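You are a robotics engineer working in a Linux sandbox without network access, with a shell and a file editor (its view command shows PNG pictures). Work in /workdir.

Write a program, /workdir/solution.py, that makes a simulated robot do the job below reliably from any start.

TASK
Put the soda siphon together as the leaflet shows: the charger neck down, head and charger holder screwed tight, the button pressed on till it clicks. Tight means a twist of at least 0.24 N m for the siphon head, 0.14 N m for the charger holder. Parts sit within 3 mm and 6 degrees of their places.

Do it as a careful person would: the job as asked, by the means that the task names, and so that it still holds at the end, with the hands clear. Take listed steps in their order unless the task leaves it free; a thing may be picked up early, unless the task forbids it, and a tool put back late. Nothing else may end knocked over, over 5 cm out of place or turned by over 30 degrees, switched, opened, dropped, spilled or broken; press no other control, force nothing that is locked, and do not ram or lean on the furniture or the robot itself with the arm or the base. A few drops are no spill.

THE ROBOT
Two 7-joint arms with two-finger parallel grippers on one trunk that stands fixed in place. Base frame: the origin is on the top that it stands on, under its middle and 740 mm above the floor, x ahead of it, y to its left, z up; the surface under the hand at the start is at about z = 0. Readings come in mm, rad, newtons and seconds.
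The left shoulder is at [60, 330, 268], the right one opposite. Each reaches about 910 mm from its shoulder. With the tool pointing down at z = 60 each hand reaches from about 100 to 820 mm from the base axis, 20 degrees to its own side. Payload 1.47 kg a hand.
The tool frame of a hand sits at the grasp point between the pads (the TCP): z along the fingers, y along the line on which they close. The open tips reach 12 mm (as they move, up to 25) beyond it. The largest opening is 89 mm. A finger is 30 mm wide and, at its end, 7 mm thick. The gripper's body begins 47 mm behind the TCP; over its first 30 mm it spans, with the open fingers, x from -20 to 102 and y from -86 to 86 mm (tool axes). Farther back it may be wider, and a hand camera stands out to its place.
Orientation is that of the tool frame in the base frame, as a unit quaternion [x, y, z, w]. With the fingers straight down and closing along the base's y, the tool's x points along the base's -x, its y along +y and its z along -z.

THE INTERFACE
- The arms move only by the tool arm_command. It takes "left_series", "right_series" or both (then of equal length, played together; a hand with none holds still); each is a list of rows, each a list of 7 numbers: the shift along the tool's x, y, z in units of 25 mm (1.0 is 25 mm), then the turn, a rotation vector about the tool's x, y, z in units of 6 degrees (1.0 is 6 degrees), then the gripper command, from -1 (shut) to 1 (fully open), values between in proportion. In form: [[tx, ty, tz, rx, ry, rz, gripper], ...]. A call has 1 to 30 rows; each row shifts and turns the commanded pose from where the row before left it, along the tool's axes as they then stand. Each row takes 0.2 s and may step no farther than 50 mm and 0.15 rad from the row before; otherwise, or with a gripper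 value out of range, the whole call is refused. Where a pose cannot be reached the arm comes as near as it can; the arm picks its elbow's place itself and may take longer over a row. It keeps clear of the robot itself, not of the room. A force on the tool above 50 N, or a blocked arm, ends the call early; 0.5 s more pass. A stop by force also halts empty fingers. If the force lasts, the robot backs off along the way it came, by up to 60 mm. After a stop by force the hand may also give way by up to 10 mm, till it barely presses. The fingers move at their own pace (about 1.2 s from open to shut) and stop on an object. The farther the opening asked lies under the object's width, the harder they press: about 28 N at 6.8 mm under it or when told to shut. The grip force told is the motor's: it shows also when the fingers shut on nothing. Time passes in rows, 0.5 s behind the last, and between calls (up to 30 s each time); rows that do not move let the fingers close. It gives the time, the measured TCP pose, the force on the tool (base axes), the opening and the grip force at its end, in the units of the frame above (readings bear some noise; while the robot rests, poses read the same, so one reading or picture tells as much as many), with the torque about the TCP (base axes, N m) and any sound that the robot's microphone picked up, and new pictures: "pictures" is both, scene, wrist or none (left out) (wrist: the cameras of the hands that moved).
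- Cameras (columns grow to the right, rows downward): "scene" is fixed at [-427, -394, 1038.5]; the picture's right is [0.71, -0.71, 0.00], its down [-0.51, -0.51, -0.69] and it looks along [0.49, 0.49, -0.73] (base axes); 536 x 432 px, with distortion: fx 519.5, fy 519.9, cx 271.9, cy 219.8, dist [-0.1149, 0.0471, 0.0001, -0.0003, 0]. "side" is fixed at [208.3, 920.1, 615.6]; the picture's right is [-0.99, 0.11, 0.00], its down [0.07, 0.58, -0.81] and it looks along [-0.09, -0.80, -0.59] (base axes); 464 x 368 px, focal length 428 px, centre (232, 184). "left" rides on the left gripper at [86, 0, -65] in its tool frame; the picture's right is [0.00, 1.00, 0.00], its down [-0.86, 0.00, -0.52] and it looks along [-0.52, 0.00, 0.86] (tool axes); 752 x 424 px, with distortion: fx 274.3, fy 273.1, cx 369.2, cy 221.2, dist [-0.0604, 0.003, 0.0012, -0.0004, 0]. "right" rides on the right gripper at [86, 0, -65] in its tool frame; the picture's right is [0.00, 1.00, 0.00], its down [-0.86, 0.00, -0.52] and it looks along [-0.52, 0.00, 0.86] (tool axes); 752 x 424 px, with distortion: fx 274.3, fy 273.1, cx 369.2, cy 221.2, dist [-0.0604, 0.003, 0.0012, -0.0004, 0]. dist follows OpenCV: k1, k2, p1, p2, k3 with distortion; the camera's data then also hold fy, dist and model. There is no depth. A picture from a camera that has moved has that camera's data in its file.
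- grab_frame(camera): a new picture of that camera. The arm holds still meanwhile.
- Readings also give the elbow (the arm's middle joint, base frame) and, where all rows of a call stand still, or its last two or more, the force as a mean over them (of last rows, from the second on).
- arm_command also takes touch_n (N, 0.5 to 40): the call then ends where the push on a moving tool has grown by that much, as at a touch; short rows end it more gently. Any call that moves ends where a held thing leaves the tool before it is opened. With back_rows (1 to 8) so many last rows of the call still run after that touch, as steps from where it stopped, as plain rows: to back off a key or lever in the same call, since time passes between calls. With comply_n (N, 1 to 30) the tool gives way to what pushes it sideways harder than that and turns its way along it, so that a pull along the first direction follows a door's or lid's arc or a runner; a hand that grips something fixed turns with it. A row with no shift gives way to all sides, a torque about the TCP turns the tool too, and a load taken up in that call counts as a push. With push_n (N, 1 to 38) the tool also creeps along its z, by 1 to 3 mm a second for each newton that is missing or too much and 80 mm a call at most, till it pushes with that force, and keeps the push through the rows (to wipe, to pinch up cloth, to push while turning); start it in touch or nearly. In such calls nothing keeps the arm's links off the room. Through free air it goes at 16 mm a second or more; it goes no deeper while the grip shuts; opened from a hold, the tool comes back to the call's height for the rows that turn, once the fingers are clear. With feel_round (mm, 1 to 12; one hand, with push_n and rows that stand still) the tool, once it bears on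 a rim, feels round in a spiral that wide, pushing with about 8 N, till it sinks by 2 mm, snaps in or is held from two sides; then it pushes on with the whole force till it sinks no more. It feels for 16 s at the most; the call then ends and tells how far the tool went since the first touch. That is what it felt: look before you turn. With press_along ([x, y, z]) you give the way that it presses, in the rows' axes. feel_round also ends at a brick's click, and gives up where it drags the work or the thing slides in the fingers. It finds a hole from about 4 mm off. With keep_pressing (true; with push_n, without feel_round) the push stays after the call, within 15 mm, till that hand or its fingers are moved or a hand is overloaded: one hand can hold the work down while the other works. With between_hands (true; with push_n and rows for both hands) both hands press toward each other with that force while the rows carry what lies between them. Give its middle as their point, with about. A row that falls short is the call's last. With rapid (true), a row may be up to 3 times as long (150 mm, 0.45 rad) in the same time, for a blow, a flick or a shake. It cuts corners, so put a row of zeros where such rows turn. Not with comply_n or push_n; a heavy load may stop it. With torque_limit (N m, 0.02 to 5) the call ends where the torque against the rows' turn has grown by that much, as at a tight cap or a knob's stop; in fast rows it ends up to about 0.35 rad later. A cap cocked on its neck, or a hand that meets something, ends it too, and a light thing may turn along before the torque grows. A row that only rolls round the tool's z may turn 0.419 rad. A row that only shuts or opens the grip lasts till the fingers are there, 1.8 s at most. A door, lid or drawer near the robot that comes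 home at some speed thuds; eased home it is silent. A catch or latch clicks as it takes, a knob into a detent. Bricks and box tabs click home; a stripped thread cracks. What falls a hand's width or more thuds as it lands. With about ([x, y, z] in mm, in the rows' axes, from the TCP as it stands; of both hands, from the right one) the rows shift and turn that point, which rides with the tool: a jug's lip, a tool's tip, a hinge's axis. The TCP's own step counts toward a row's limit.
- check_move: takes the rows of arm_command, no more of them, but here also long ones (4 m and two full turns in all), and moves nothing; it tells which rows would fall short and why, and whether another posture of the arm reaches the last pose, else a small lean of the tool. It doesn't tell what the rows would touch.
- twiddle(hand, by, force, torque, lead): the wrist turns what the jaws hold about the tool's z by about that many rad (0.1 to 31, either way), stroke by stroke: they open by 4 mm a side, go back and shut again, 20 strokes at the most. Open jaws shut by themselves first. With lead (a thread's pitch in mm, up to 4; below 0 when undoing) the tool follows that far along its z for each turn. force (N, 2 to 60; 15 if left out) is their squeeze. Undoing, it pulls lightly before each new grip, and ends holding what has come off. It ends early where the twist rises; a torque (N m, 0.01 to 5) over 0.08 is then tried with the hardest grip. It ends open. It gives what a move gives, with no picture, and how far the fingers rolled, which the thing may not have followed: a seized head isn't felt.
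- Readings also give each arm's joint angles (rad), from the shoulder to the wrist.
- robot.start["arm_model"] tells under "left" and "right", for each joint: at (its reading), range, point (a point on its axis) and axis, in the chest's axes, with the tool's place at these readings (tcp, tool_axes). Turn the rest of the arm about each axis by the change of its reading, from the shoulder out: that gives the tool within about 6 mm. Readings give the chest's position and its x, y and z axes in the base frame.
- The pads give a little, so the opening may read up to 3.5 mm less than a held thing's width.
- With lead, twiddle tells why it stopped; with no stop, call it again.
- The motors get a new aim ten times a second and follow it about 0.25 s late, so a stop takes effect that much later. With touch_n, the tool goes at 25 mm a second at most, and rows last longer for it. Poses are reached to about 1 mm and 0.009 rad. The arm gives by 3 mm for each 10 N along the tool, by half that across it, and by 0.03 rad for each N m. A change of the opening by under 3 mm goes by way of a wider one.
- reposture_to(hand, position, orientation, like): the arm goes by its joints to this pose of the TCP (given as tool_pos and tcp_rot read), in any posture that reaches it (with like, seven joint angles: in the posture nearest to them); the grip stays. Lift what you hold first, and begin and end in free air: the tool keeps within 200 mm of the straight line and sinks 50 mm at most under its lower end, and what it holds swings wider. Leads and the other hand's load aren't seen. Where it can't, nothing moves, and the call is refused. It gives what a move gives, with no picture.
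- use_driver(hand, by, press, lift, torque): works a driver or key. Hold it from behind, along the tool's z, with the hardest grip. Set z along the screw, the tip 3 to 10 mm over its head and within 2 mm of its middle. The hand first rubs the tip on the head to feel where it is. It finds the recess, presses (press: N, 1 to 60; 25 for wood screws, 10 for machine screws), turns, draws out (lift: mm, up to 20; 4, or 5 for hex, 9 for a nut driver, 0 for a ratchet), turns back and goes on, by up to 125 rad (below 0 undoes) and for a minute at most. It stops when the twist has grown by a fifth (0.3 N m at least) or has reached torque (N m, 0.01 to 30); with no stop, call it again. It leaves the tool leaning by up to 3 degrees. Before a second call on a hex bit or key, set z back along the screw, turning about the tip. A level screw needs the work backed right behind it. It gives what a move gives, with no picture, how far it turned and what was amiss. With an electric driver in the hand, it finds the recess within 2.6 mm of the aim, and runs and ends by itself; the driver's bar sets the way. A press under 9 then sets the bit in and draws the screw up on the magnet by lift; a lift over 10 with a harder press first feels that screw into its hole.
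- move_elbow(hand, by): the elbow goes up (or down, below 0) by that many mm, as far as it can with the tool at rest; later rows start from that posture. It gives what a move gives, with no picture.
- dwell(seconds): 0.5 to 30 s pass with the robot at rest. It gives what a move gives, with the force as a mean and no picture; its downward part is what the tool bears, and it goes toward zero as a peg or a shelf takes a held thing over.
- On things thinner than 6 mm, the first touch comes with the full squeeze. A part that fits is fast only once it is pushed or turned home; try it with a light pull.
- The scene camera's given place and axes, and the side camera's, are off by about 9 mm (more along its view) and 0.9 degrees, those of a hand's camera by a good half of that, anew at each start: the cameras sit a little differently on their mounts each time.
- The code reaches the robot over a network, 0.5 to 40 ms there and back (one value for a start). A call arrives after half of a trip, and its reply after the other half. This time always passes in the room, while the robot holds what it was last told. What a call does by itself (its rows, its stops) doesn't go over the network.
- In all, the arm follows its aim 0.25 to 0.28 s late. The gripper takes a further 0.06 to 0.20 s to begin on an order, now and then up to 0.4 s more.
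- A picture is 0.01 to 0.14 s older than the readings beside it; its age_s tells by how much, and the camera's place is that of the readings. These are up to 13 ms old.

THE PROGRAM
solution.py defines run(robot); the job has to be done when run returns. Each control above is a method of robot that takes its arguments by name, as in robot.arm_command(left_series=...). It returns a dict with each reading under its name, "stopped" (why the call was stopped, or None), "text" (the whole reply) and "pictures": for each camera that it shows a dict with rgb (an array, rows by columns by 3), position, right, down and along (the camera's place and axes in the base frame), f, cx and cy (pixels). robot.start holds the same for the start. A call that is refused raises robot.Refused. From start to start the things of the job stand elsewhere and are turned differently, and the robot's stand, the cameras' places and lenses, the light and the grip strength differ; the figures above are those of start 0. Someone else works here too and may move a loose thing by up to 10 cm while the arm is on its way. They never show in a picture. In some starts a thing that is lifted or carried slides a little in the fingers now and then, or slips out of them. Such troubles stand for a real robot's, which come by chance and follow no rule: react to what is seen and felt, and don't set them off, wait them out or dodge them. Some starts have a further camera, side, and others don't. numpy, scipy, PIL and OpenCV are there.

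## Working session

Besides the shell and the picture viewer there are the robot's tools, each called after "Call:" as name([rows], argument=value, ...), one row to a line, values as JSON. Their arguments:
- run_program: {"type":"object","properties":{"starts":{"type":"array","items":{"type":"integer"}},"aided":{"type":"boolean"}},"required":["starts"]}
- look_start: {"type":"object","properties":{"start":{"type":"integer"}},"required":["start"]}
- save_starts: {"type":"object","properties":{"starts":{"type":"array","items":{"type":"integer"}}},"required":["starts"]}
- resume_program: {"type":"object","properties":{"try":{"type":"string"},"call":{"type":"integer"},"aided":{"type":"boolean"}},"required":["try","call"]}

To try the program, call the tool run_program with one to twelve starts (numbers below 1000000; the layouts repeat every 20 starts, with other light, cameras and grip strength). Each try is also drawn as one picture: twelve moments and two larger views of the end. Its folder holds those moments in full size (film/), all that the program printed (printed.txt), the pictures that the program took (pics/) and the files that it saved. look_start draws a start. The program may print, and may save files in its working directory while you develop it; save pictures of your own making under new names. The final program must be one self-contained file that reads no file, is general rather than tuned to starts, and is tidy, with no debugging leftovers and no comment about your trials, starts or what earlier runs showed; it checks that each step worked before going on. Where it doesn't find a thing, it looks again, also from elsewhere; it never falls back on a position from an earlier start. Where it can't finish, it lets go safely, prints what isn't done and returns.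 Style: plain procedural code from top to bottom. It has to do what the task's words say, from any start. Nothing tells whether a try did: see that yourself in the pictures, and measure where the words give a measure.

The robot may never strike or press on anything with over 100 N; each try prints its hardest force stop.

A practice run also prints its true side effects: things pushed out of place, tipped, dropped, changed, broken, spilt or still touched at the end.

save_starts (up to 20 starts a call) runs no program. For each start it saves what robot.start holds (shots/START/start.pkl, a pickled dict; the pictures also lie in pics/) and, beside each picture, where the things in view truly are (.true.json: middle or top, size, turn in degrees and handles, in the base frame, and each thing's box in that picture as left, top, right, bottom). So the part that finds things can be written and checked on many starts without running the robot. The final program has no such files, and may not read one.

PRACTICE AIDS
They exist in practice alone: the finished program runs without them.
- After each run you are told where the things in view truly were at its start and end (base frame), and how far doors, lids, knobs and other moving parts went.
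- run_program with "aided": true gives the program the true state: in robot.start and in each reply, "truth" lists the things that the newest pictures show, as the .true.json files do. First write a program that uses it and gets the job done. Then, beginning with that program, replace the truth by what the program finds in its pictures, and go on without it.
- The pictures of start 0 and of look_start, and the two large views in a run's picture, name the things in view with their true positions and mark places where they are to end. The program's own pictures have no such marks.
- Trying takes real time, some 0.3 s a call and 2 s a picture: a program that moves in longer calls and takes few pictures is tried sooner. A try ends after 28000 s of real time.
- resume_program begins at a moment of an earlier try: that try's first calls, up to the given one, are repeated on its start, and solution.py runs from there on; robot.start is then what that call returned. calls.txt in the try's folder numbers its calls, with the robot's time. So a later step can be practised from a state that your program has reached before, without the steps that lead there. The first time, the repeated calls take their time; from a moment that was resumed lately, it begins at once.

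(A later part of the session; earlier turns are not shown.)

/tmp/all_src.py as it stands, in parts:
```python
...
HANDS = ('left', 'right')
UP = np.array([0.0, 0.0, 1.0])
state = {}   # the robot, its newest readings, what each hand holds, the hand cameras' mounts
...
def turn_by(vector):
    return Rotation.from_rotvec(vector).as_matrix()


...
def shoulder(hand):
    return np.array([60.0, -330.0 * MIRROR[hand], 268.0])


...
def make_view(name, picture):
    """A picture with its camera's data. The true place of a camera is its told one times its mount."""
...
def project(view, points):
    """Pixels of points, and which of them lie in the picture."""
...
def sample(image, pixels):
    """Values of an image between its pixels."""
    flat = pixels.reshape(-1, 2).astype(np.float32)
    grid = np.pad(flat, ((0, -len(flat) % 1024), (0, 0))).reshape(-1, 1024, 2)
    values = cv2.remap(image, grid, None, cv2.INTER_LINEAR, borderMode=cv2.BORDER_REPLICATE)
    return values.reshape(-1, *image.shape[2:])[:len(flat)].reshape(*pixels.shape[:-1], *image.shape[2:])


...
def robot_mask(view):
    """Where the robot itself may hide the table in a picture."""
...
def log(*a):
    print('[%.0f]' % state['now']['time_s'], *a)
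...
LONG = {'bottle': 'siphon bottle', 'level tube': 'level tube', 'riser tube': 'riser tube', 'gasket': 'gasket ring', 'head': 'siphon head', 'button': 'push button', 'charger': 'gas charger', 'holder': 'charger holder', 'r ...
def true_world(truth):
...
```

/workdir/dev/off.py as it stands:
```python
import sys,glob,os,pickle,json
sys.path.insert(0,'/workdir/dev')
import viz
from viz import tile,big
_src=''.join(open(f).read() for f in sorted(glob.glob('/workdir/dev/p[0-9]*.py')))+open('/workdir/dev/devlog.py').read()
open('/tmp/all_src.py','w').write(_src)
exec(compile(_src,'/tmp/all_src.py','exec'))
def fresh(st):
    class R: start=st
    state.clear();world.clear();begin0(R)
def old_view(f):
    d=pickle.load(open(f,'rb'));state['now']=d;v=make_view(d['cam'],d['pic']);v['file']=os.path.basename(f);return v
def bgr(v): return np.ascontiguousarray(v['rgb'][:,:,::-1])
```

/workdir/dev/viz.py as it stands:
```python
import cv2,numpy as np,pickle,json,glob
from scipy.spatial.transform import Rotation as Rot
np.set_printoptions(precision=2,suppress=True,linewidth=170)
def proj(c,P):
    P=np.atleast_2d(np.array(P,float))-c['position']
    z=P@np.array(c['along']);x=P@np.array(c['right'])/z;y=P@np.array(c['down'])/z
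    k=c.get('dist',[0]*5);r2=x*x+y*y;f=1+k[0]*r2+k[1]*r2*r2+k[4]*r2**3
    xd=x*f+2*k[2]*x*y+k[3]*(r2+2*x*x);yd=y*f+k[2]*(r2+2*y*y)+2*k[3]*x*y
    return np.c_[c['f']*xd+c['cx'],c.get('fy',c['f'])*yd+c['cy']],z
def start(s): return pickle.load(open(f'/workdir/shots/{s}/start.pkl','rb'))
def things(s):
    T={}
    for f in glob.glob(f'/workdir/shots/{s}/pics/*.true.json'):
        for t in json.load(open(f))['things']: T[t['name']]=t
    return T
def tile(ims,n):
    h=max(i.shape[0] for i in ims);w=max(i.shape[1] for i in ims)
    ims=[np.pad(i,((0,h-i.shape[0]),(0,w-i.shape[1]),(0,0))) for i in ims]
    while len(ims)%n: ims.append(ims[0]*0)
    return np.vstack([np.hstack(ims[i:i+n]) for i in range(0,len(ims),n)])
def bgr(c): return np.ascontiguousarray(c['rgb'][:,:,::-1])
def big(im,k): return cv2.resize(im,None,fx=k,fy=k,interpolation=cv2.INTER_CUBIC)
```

View /workdir/v/a.png

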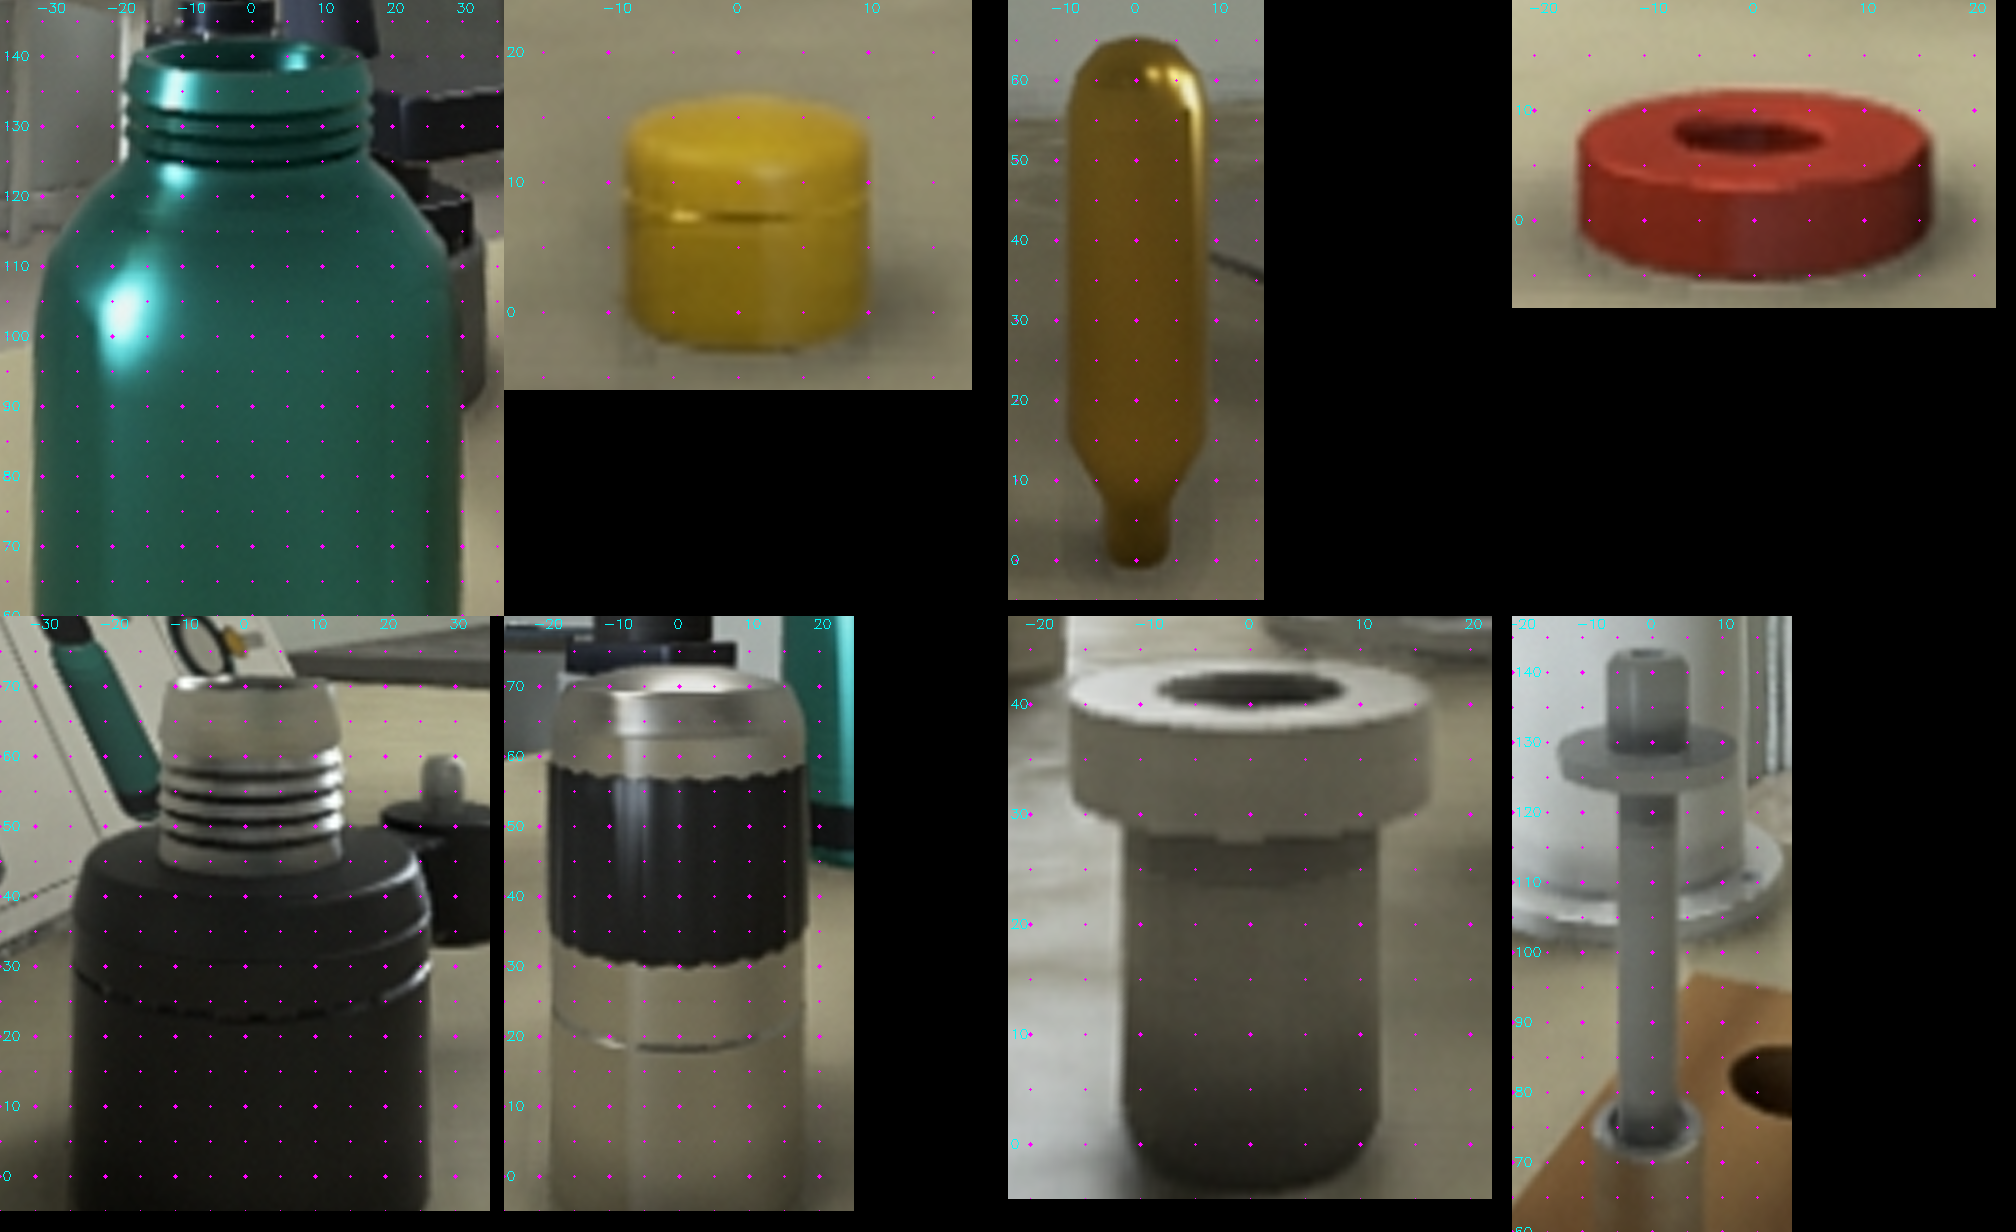

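Call:
save_starts(starts=[20,21,22,23,24,25,26,27,28,29,30,31,32,33,34,35,36,37,38,39])

```text
shots/20: start.pkl, pics/000_scene.true.json, pics/000_right.true.json, pics/000_left.true.json, pics/000_side.true.json
shots/21: start.pkl, pics/000_scene.true.json, pics/000_right.true.json, pics/000_left.true.json, pics/000_side.true.json
shots/22: start.pkl, pics/000_scene.true.json, pics/000_right.true.json, pics/000_left.true.json, pics/000_side.true.json
shots/23: start.pkl, pics/000_scene.true.json, pics/000_right.true.json, pics/000_left.true.json, pics/000_side.true.json
shots/24: start.pkl, pics/000_scene.true.json, pics/000_right.true.json, pics/000_left.true.json, pics/000_side.true.json
shots/25: start.pkl, pics/000_scene.true.json, pics/000_right.true.json, pics/000_left.true.json, pics/000_side.true.json
shots/26: start.pkl, pics/000_scene.true.json, pics/000_right.true.json, pics/000_left.true.json, pics/000_side.true.json
shots/27: start.pkl, pics/000_scene.true.json, pics/000_right.true.json, pics/000_left.true.json, pics/000_side.true.json
shots/28: start.pkl, pics/000_scene.true.json, pics/000_right.true.json, pics/000_left.true.json, pics/000_side.true.json
shots/29: start.pkl, pics/000_scene.true.json, pics/000_right.true.json, pics/000_left.true.json, pics/000_side.true.json
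shots/30: start.pkl, pics/000_scene.true.json, pics/000_right.true.json, pics/000_left.true.json, pics/000_side.true.json
shots/31: start.pkl, pics/000_scene.true.json, pics/000_right.true.json, pics/000_left.true.json, pics/000_side.true.json
shots/32: start.pkl, pics/000_scene.true.json, pics/000_right.true.json, pics/000_left.true.json, pics/000_side.true.json
shots/33: start.pkl, pics/000_scene.true.json, pics/000_right.true.json, pics/000_left.true.json, pics/000_side.true.json
shots/34: start.pkl, pics/000_scene.true.json, pics/000_right.true.json, pics/000_left.true.json, pics/000_side.true.json
shots/35: start.pkl, pics/000_scene.true.json, pics/000_right.true.json, pics/000_left.true.json, pics/000_side.true.json
shots/36: start.pkl, pics/000_scene.true.json, pics/000_right.true.json, pics/000_left.true.json, pics/000_side.true.json
shots/37: start.pkl, pics/000_scene.true.json, pics/000_right.true.json, pics/000_left.true.json, pics/000_side.true.json
shots/38: start.pkl, pics/000_scene.true.json, pics/000_right.true.json, pics/000_left.true.json, pics/000_side.true.json
shots/39: start.pkl, pics/000_scene.true.json, pics/000_right.true.json, pics/000_left.true.json, pics/000_side.true.json
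```

```bash
cd /workdir && cat > /tmp/a.py <<'E'
exec(open('/workdir/dev/off.py').read())
rows=[]
for name,k in (('level tube',3),('holder',2),('head',2),('charger',1),('button',1),('gasket',1),('riser tube',2)):
    ims=[]
    for s in range(40):
        st=viz.start(s);fresh(st);W=true_world(list(viz.things(s).values()))
        if name not in W: continue
        for h in HANDS:
            v=make_view(h,st['pictures'][h])
            if not any(t['name']==LONG[name] for t in json.load(open(f'shots/{s}/pics/000_{h}.true.json'))['things']): continue
            px,ins=project(v,W[name][0][None]+UP*(110 if name=='riser tube' else 25))
            if not ins[0]: continue
            u,vv=px[0].astype(int);r=32
            ims.append(big(np.pad(bgr(v),((50,50),(50,50),(0,0)))[vv+50-r:vv+50+r,u+50-r:u+50+r],2))
    print(name,len(ims))
    idx=np.linspace(0,len(ims)-1,min(len(ims),14*k)).astype(int)
    rows.append(tile([ims[i] for i in idx],14))
cv2.imwrite('v/a.png',np.vstack(rows))
print([s for s in range(40) if 'side' not in viz.start(s)['pictures']])
E
python3 /tmp/a.py
```

```text
level tube 38
holder 17
head 25
charger 47
button 39
gasket 20
riser tube 38
[]
```

View /workdir/v/a.png

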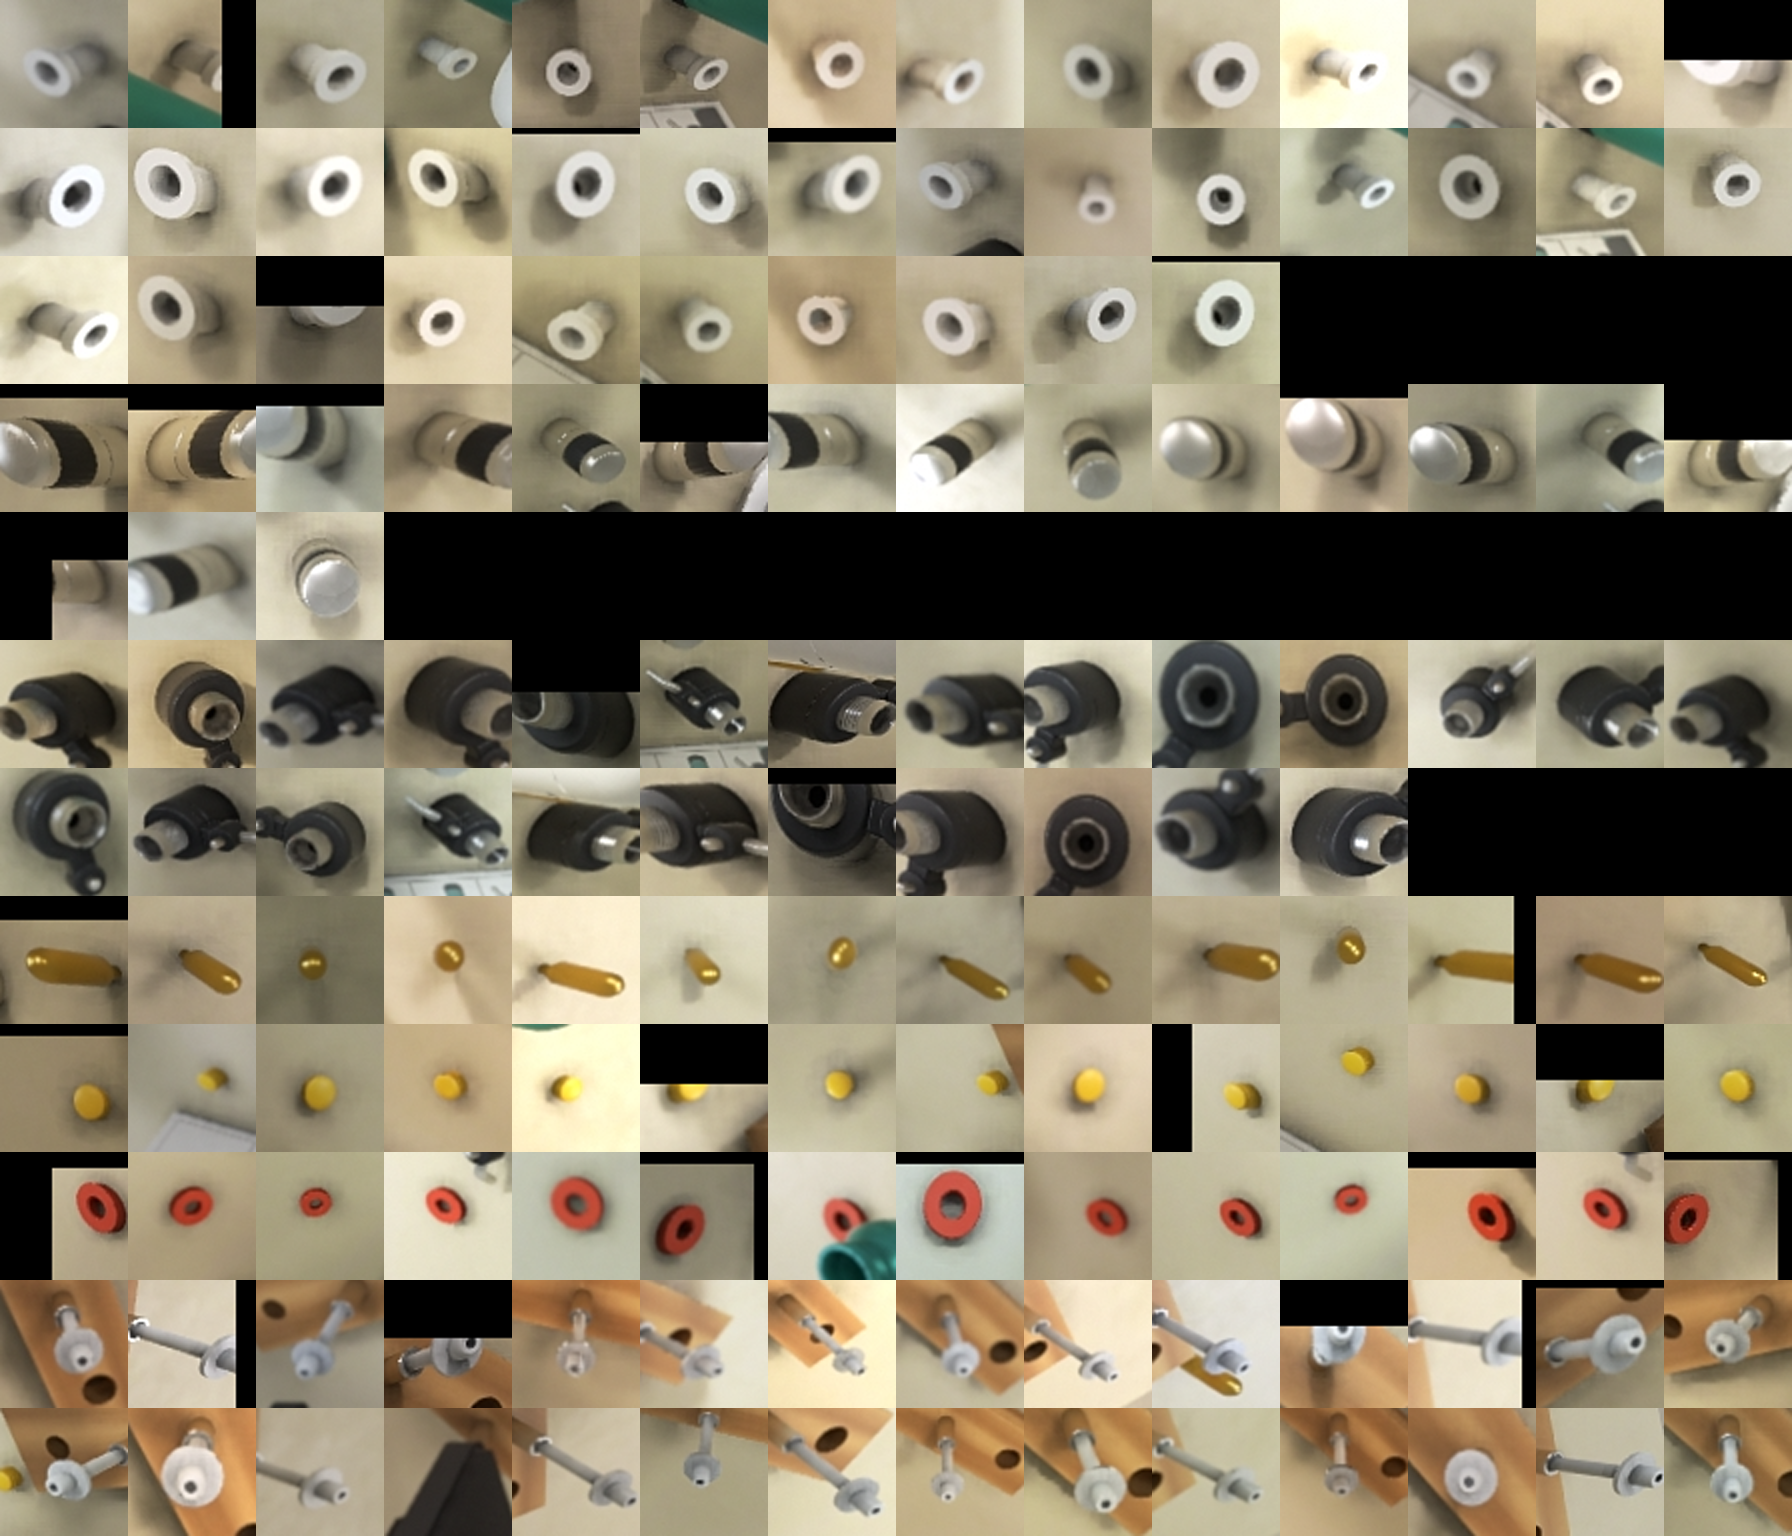

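```bash
cd /workdir && cat > dev/p3_table.py <<'E'


# ---------------------------------------------------------------- the table and the wall behind it

TABLE_SIZE = (850.0, 1300.0)


def log_colours(view):
    if 'logs' not in view:
        view['logs'] = np.log(view['rgb'].astype(np.float32) + 12)
    return view['logs']


def table_votes(view, cells):
    """For spots on the table's level: 1 where a picture shows table, -1 where not, 0 where it can't tell."""
    pixels, seen = project(view, cells)
    seen &= sample(robot_mask(view).astype(np.uint8), pixels) == 0
    logs = sample(cv2.GaussianBlur(log_colours(view), (0, 0), 1.2), pixels)
    seen &= (logs.mean(-1) > 4.1) & (logs[..., 1] < math.log(12 + 251))
    red, yellow = logs[..., 0] - logs[..., 1], logs[..., 1] - logs[..., 2]
    near = seen & (np.linalg.norm(cells, axis=-1) < 560) & (cells[..., 0] > 0)
    if near.sum() < 30:
        return np.zeros(seen.shape)
    plain = near & (yellow > np.percentile(yellow[near], 45)) & (yellow < np.percentile(yellow[near], 90))
    like = (np.abs(yellow - np.median(yellow[plain]) - 0.03) < 0.1) & (np.abs(red - np.median(red[plain])) < 0.045)
    return np.where(like, 1.0, -1.0) * seen


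def find_table(views):
    """Fit the table's rectangle to the pictures; the wall runs along its far edge."""
    step, half = 10.0, 135
    line = step * np.arange(-half, half + 1)
    cells = np.stack([*np.meshgrid(line, line, indexing='ij'), np.zeros((len(line),) * 2)], -1)
    votes = np.array([table_votes(view, cells) for view in views])
    evidence = (votes > 0).sum(0) / np.maximum((votes != 0).sum(0), 1)
    evidence = np.where((votes != 0).any(0), np.minimum(2 * evidence, 1.3) - 0.3, 0).astype(np.float32)
    state['evidence'] = evidence  #DEV
    depth, length = TABLE_SIZE
    best = -np.inf
    for yaw in np.radians(np.arange(-65, 65.1, 1.0)):
        axes = turn_by(UP * yaw)
        turned = sample(evidence, ((cells @ axes.T)[..., 1::-1] / step + half))
        sums = cv2.boxFilter(turned, -1, (int(length / step) + 1, int(depth / step)), normalize=False)
        for hand in HANDS:
            foot = shoulder(hand) @ axes
            sums[np.abs(line - foot[0]) > depth / 2] = -np.inf
            sums[:, np.abs(line - foot[1]) > length / 2] = -np.inf
        i, j = np.unravel_index(sums.argmax(), sums.shape)
        if sums[i, j] > best:
            best, state['table'] = sums[i, j], (axes @ cells[i, j], axes)
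E
cat > /tmp/a.py <<'E'
exec(open('/workdir/dev/off.py').read())
ims=[];res={}
for s in range(40):
    st=viz.start(s);fresh(st)
    vs=[make_view(n,p) for n,p in st['pictures'].items()]
    t=time.time();find_table(vs);t=time.time()-t
    c,ax=state['table'];e=state['evidence']
    res[s]=(round(math.degrees(math.atan2(ax[1,0],ax[0,0]))),round(c@ax[:,0]+425),round(c@ax[:,1]))
    im=cv2.cvtColor(np.clip(90+e*160,0,255).astype(np.uint8),cv2.COLOR_GRAY2BGR)
    pts=np.array([c+ax@[a*425,b*650,0] for a,b in((1,1),(1,-1),(-1,-1),(-1,1))])[:,1::-1]/10+135
    cv2.polylines(im,[pts.astype(np.int32)],True,(0,0,255));im=im[::-1,::-1][20:-50,20:-20].copy();cv2.putText(im,str(s),(3,15),0,.5,(0,255,255))
    ims.append(im)
for s in range(20): print(s,res[s],res[s+20])
print(t)
cv2.imwrite('v/a.png',tile(ims,8))
E
python3 /tmp/a.py
```

```text
0 (-4, 735, 210) (-2, 755, 180)
1 (5, 815, -190) (0, 775, -140)
2 (-45, 535, 350) (-49, 525, 360)
3 (0, 765, -160) (-4, 805, -160)
4 (-7, 455, 290) (0, 755, 240)
5 (2, 775, -170) (0, 785, -150)
6 (-45, 525, 450) (-45, 525, 430)
7 (1, 775, -260) (0, 775, -240)
8 (0, 725, -210) (2, 665, -230)
9 (-51, 575, 450) (-44, 565, 380)
10 (0, 765, -100) (1, 765, -110)
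11 (-44, 535, 390) (-47, 515, 450)
12 (-45, 575, 350) (-46, 565, 360)
13 (-45, 575, 390) (-63, 505, 550)
14 (0, 785, -140) (0, 795, -170)
15 (-45, 575, 360) (-44, 585, 350)
16 (0, 785, 40) (0, 765, 30)
17 (-5, 705, 80) (3, 805, 20)
18 (43, 575, -340) (44, 565, -380)
19 (-44, 585, 450) (0, 905, -90)
0.7861638069152832
```

View /workdir/v/a.png

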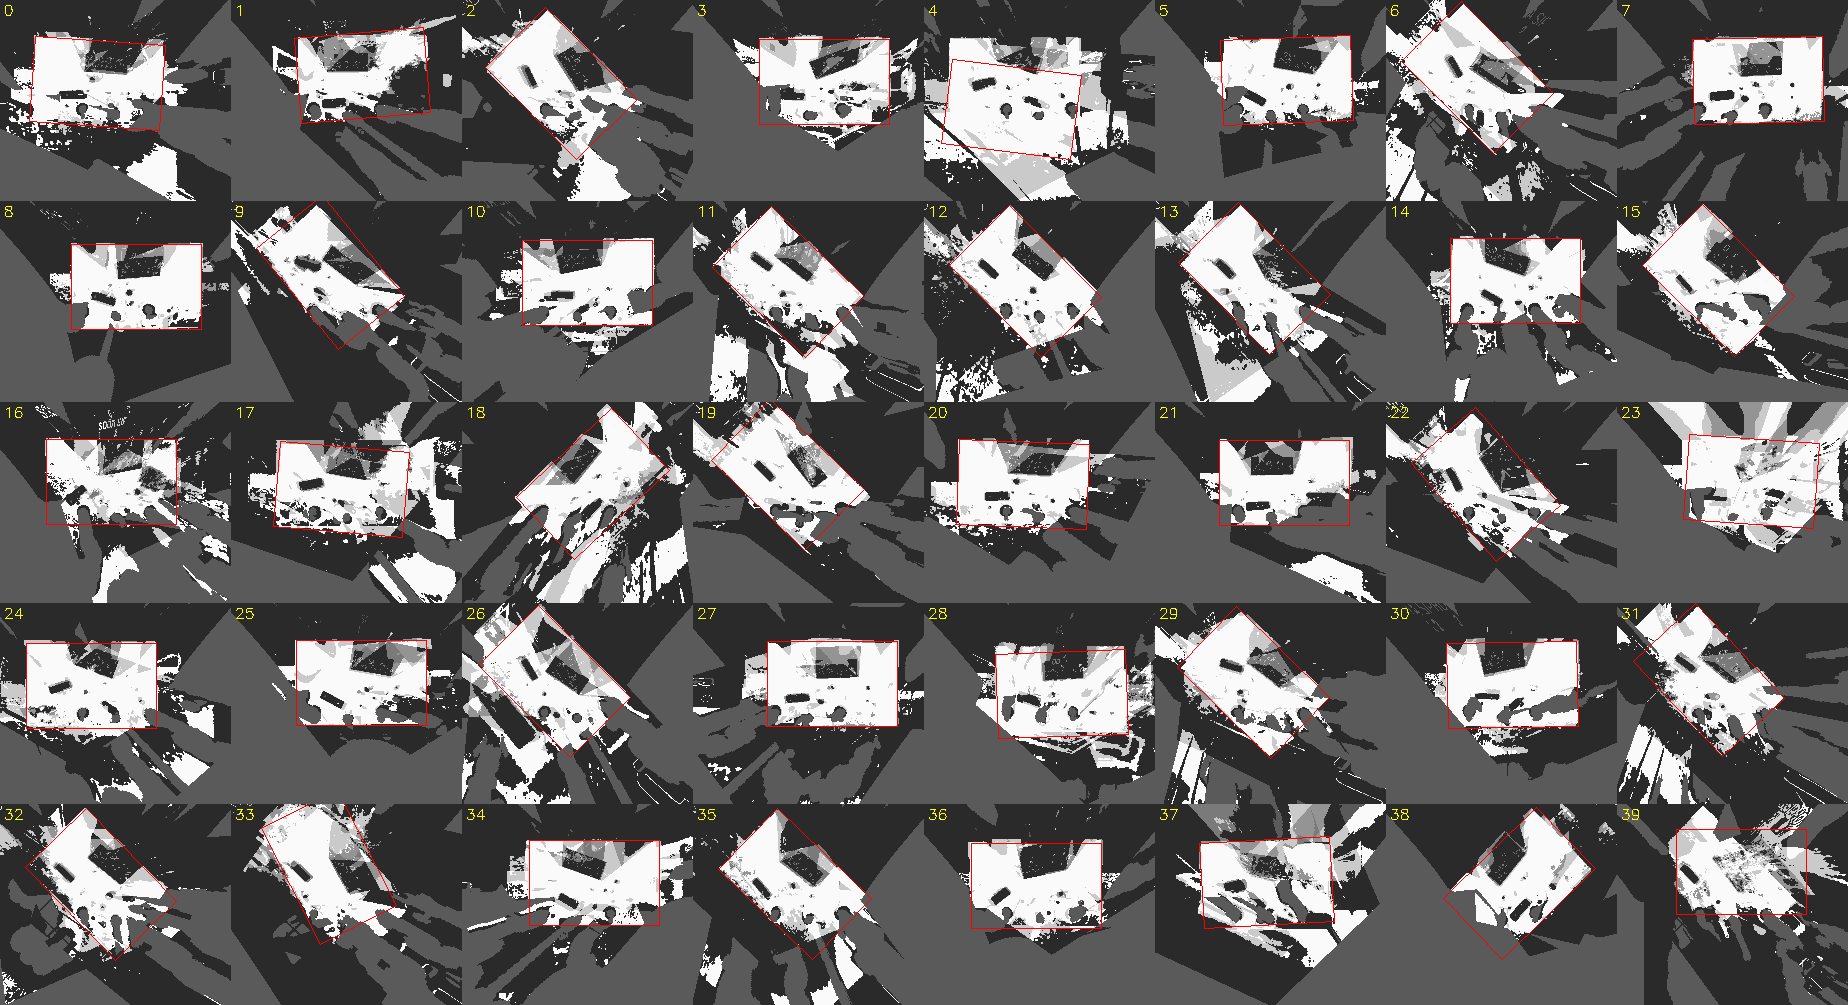

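```bash
cd /workdir && ls -la . dev && cat dev/mk.sh
```

```text
.:
total 72
drwxr-xr-x  8 agent agent  4096 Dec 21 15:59 .
drwxr-xr-x 22 root  root   4096 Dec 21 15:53 ..
drwxr-xr-x  2 agent agent  4096 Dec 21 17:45 dev
drwxr-xr-x  2 agent agent  4096 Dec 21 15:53 pics
drwxr-xr-x 19 agent agent  4096 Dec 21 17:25 runs
drwxr-xr-x 42 agent agent  4096 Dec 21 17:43 shots
-rw-r--r--  1 agent agent 39219 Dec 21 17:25 solution.py
drwxr-xr-x  3 agent agent  4096 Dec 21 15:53 start0
drwxr-xr-x  2 agent agent  4096 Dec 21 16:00 v

dev:
total 100
drwxr-xr-x 2 agent agent  4096 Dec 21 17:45 .
drwxr-xr-x 8 agent agent  4096 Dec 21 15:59 ..
-rw-r--r-- 1 agent agent  1847 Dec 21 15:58 base0.py
-rw-r--r-- 1 agent agent  2542 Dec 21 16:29 devlog.py
-rw-r--r-- 1 agent agent  3541 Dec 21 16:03 kin0.py
-rw-r--r-- 1 agent agent  1300 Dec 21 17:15 loadrun.py
-rwxr-xr-x 1 agent agent   142 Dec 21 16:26 mk.sh
-rw-r--r-- 1 agent agent   580 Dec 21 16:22 off.py
-rw-r--r-- 1 agent agent 18845 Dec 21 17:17 p1_arm.py
-rw-r--r-- 1 agent agent  8078 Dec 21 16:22 p2_camera.py
-rw-r--r-- 1 agent agent  2395 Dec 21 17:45 p3_table.py
-rw-r--r-- 1 agent agent  1172 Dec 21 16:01 viz.py
-rw-r--r-- 1 agent agent  2200 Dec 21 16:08 x_collect.py
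-rw-r--r-- 1 agent agent  2836 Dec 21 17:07 x_common.py
-rw-r--r-- 1 agent agent   827 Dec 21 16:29 x_exp1.py
-rw-r--r-- 1 agent agent  1228 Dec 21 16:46 x_exp2.py
-rw-r--r-- 1 agent agent  1733 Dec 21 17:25 x_exp3.py
-rw-r--r-- 1 agent agent  1715 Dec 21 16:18 x_probe.py
-rw-r--r-- 1 agent agent  3957 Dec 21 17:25 x_run.py
#!/bin/sh
# usage: mk.sh file...   (dev build: all parts + devlog + extras)
cd /workdir/dev && cat p[0-9]*.py devlog.py "$@" > ../solution.py
```

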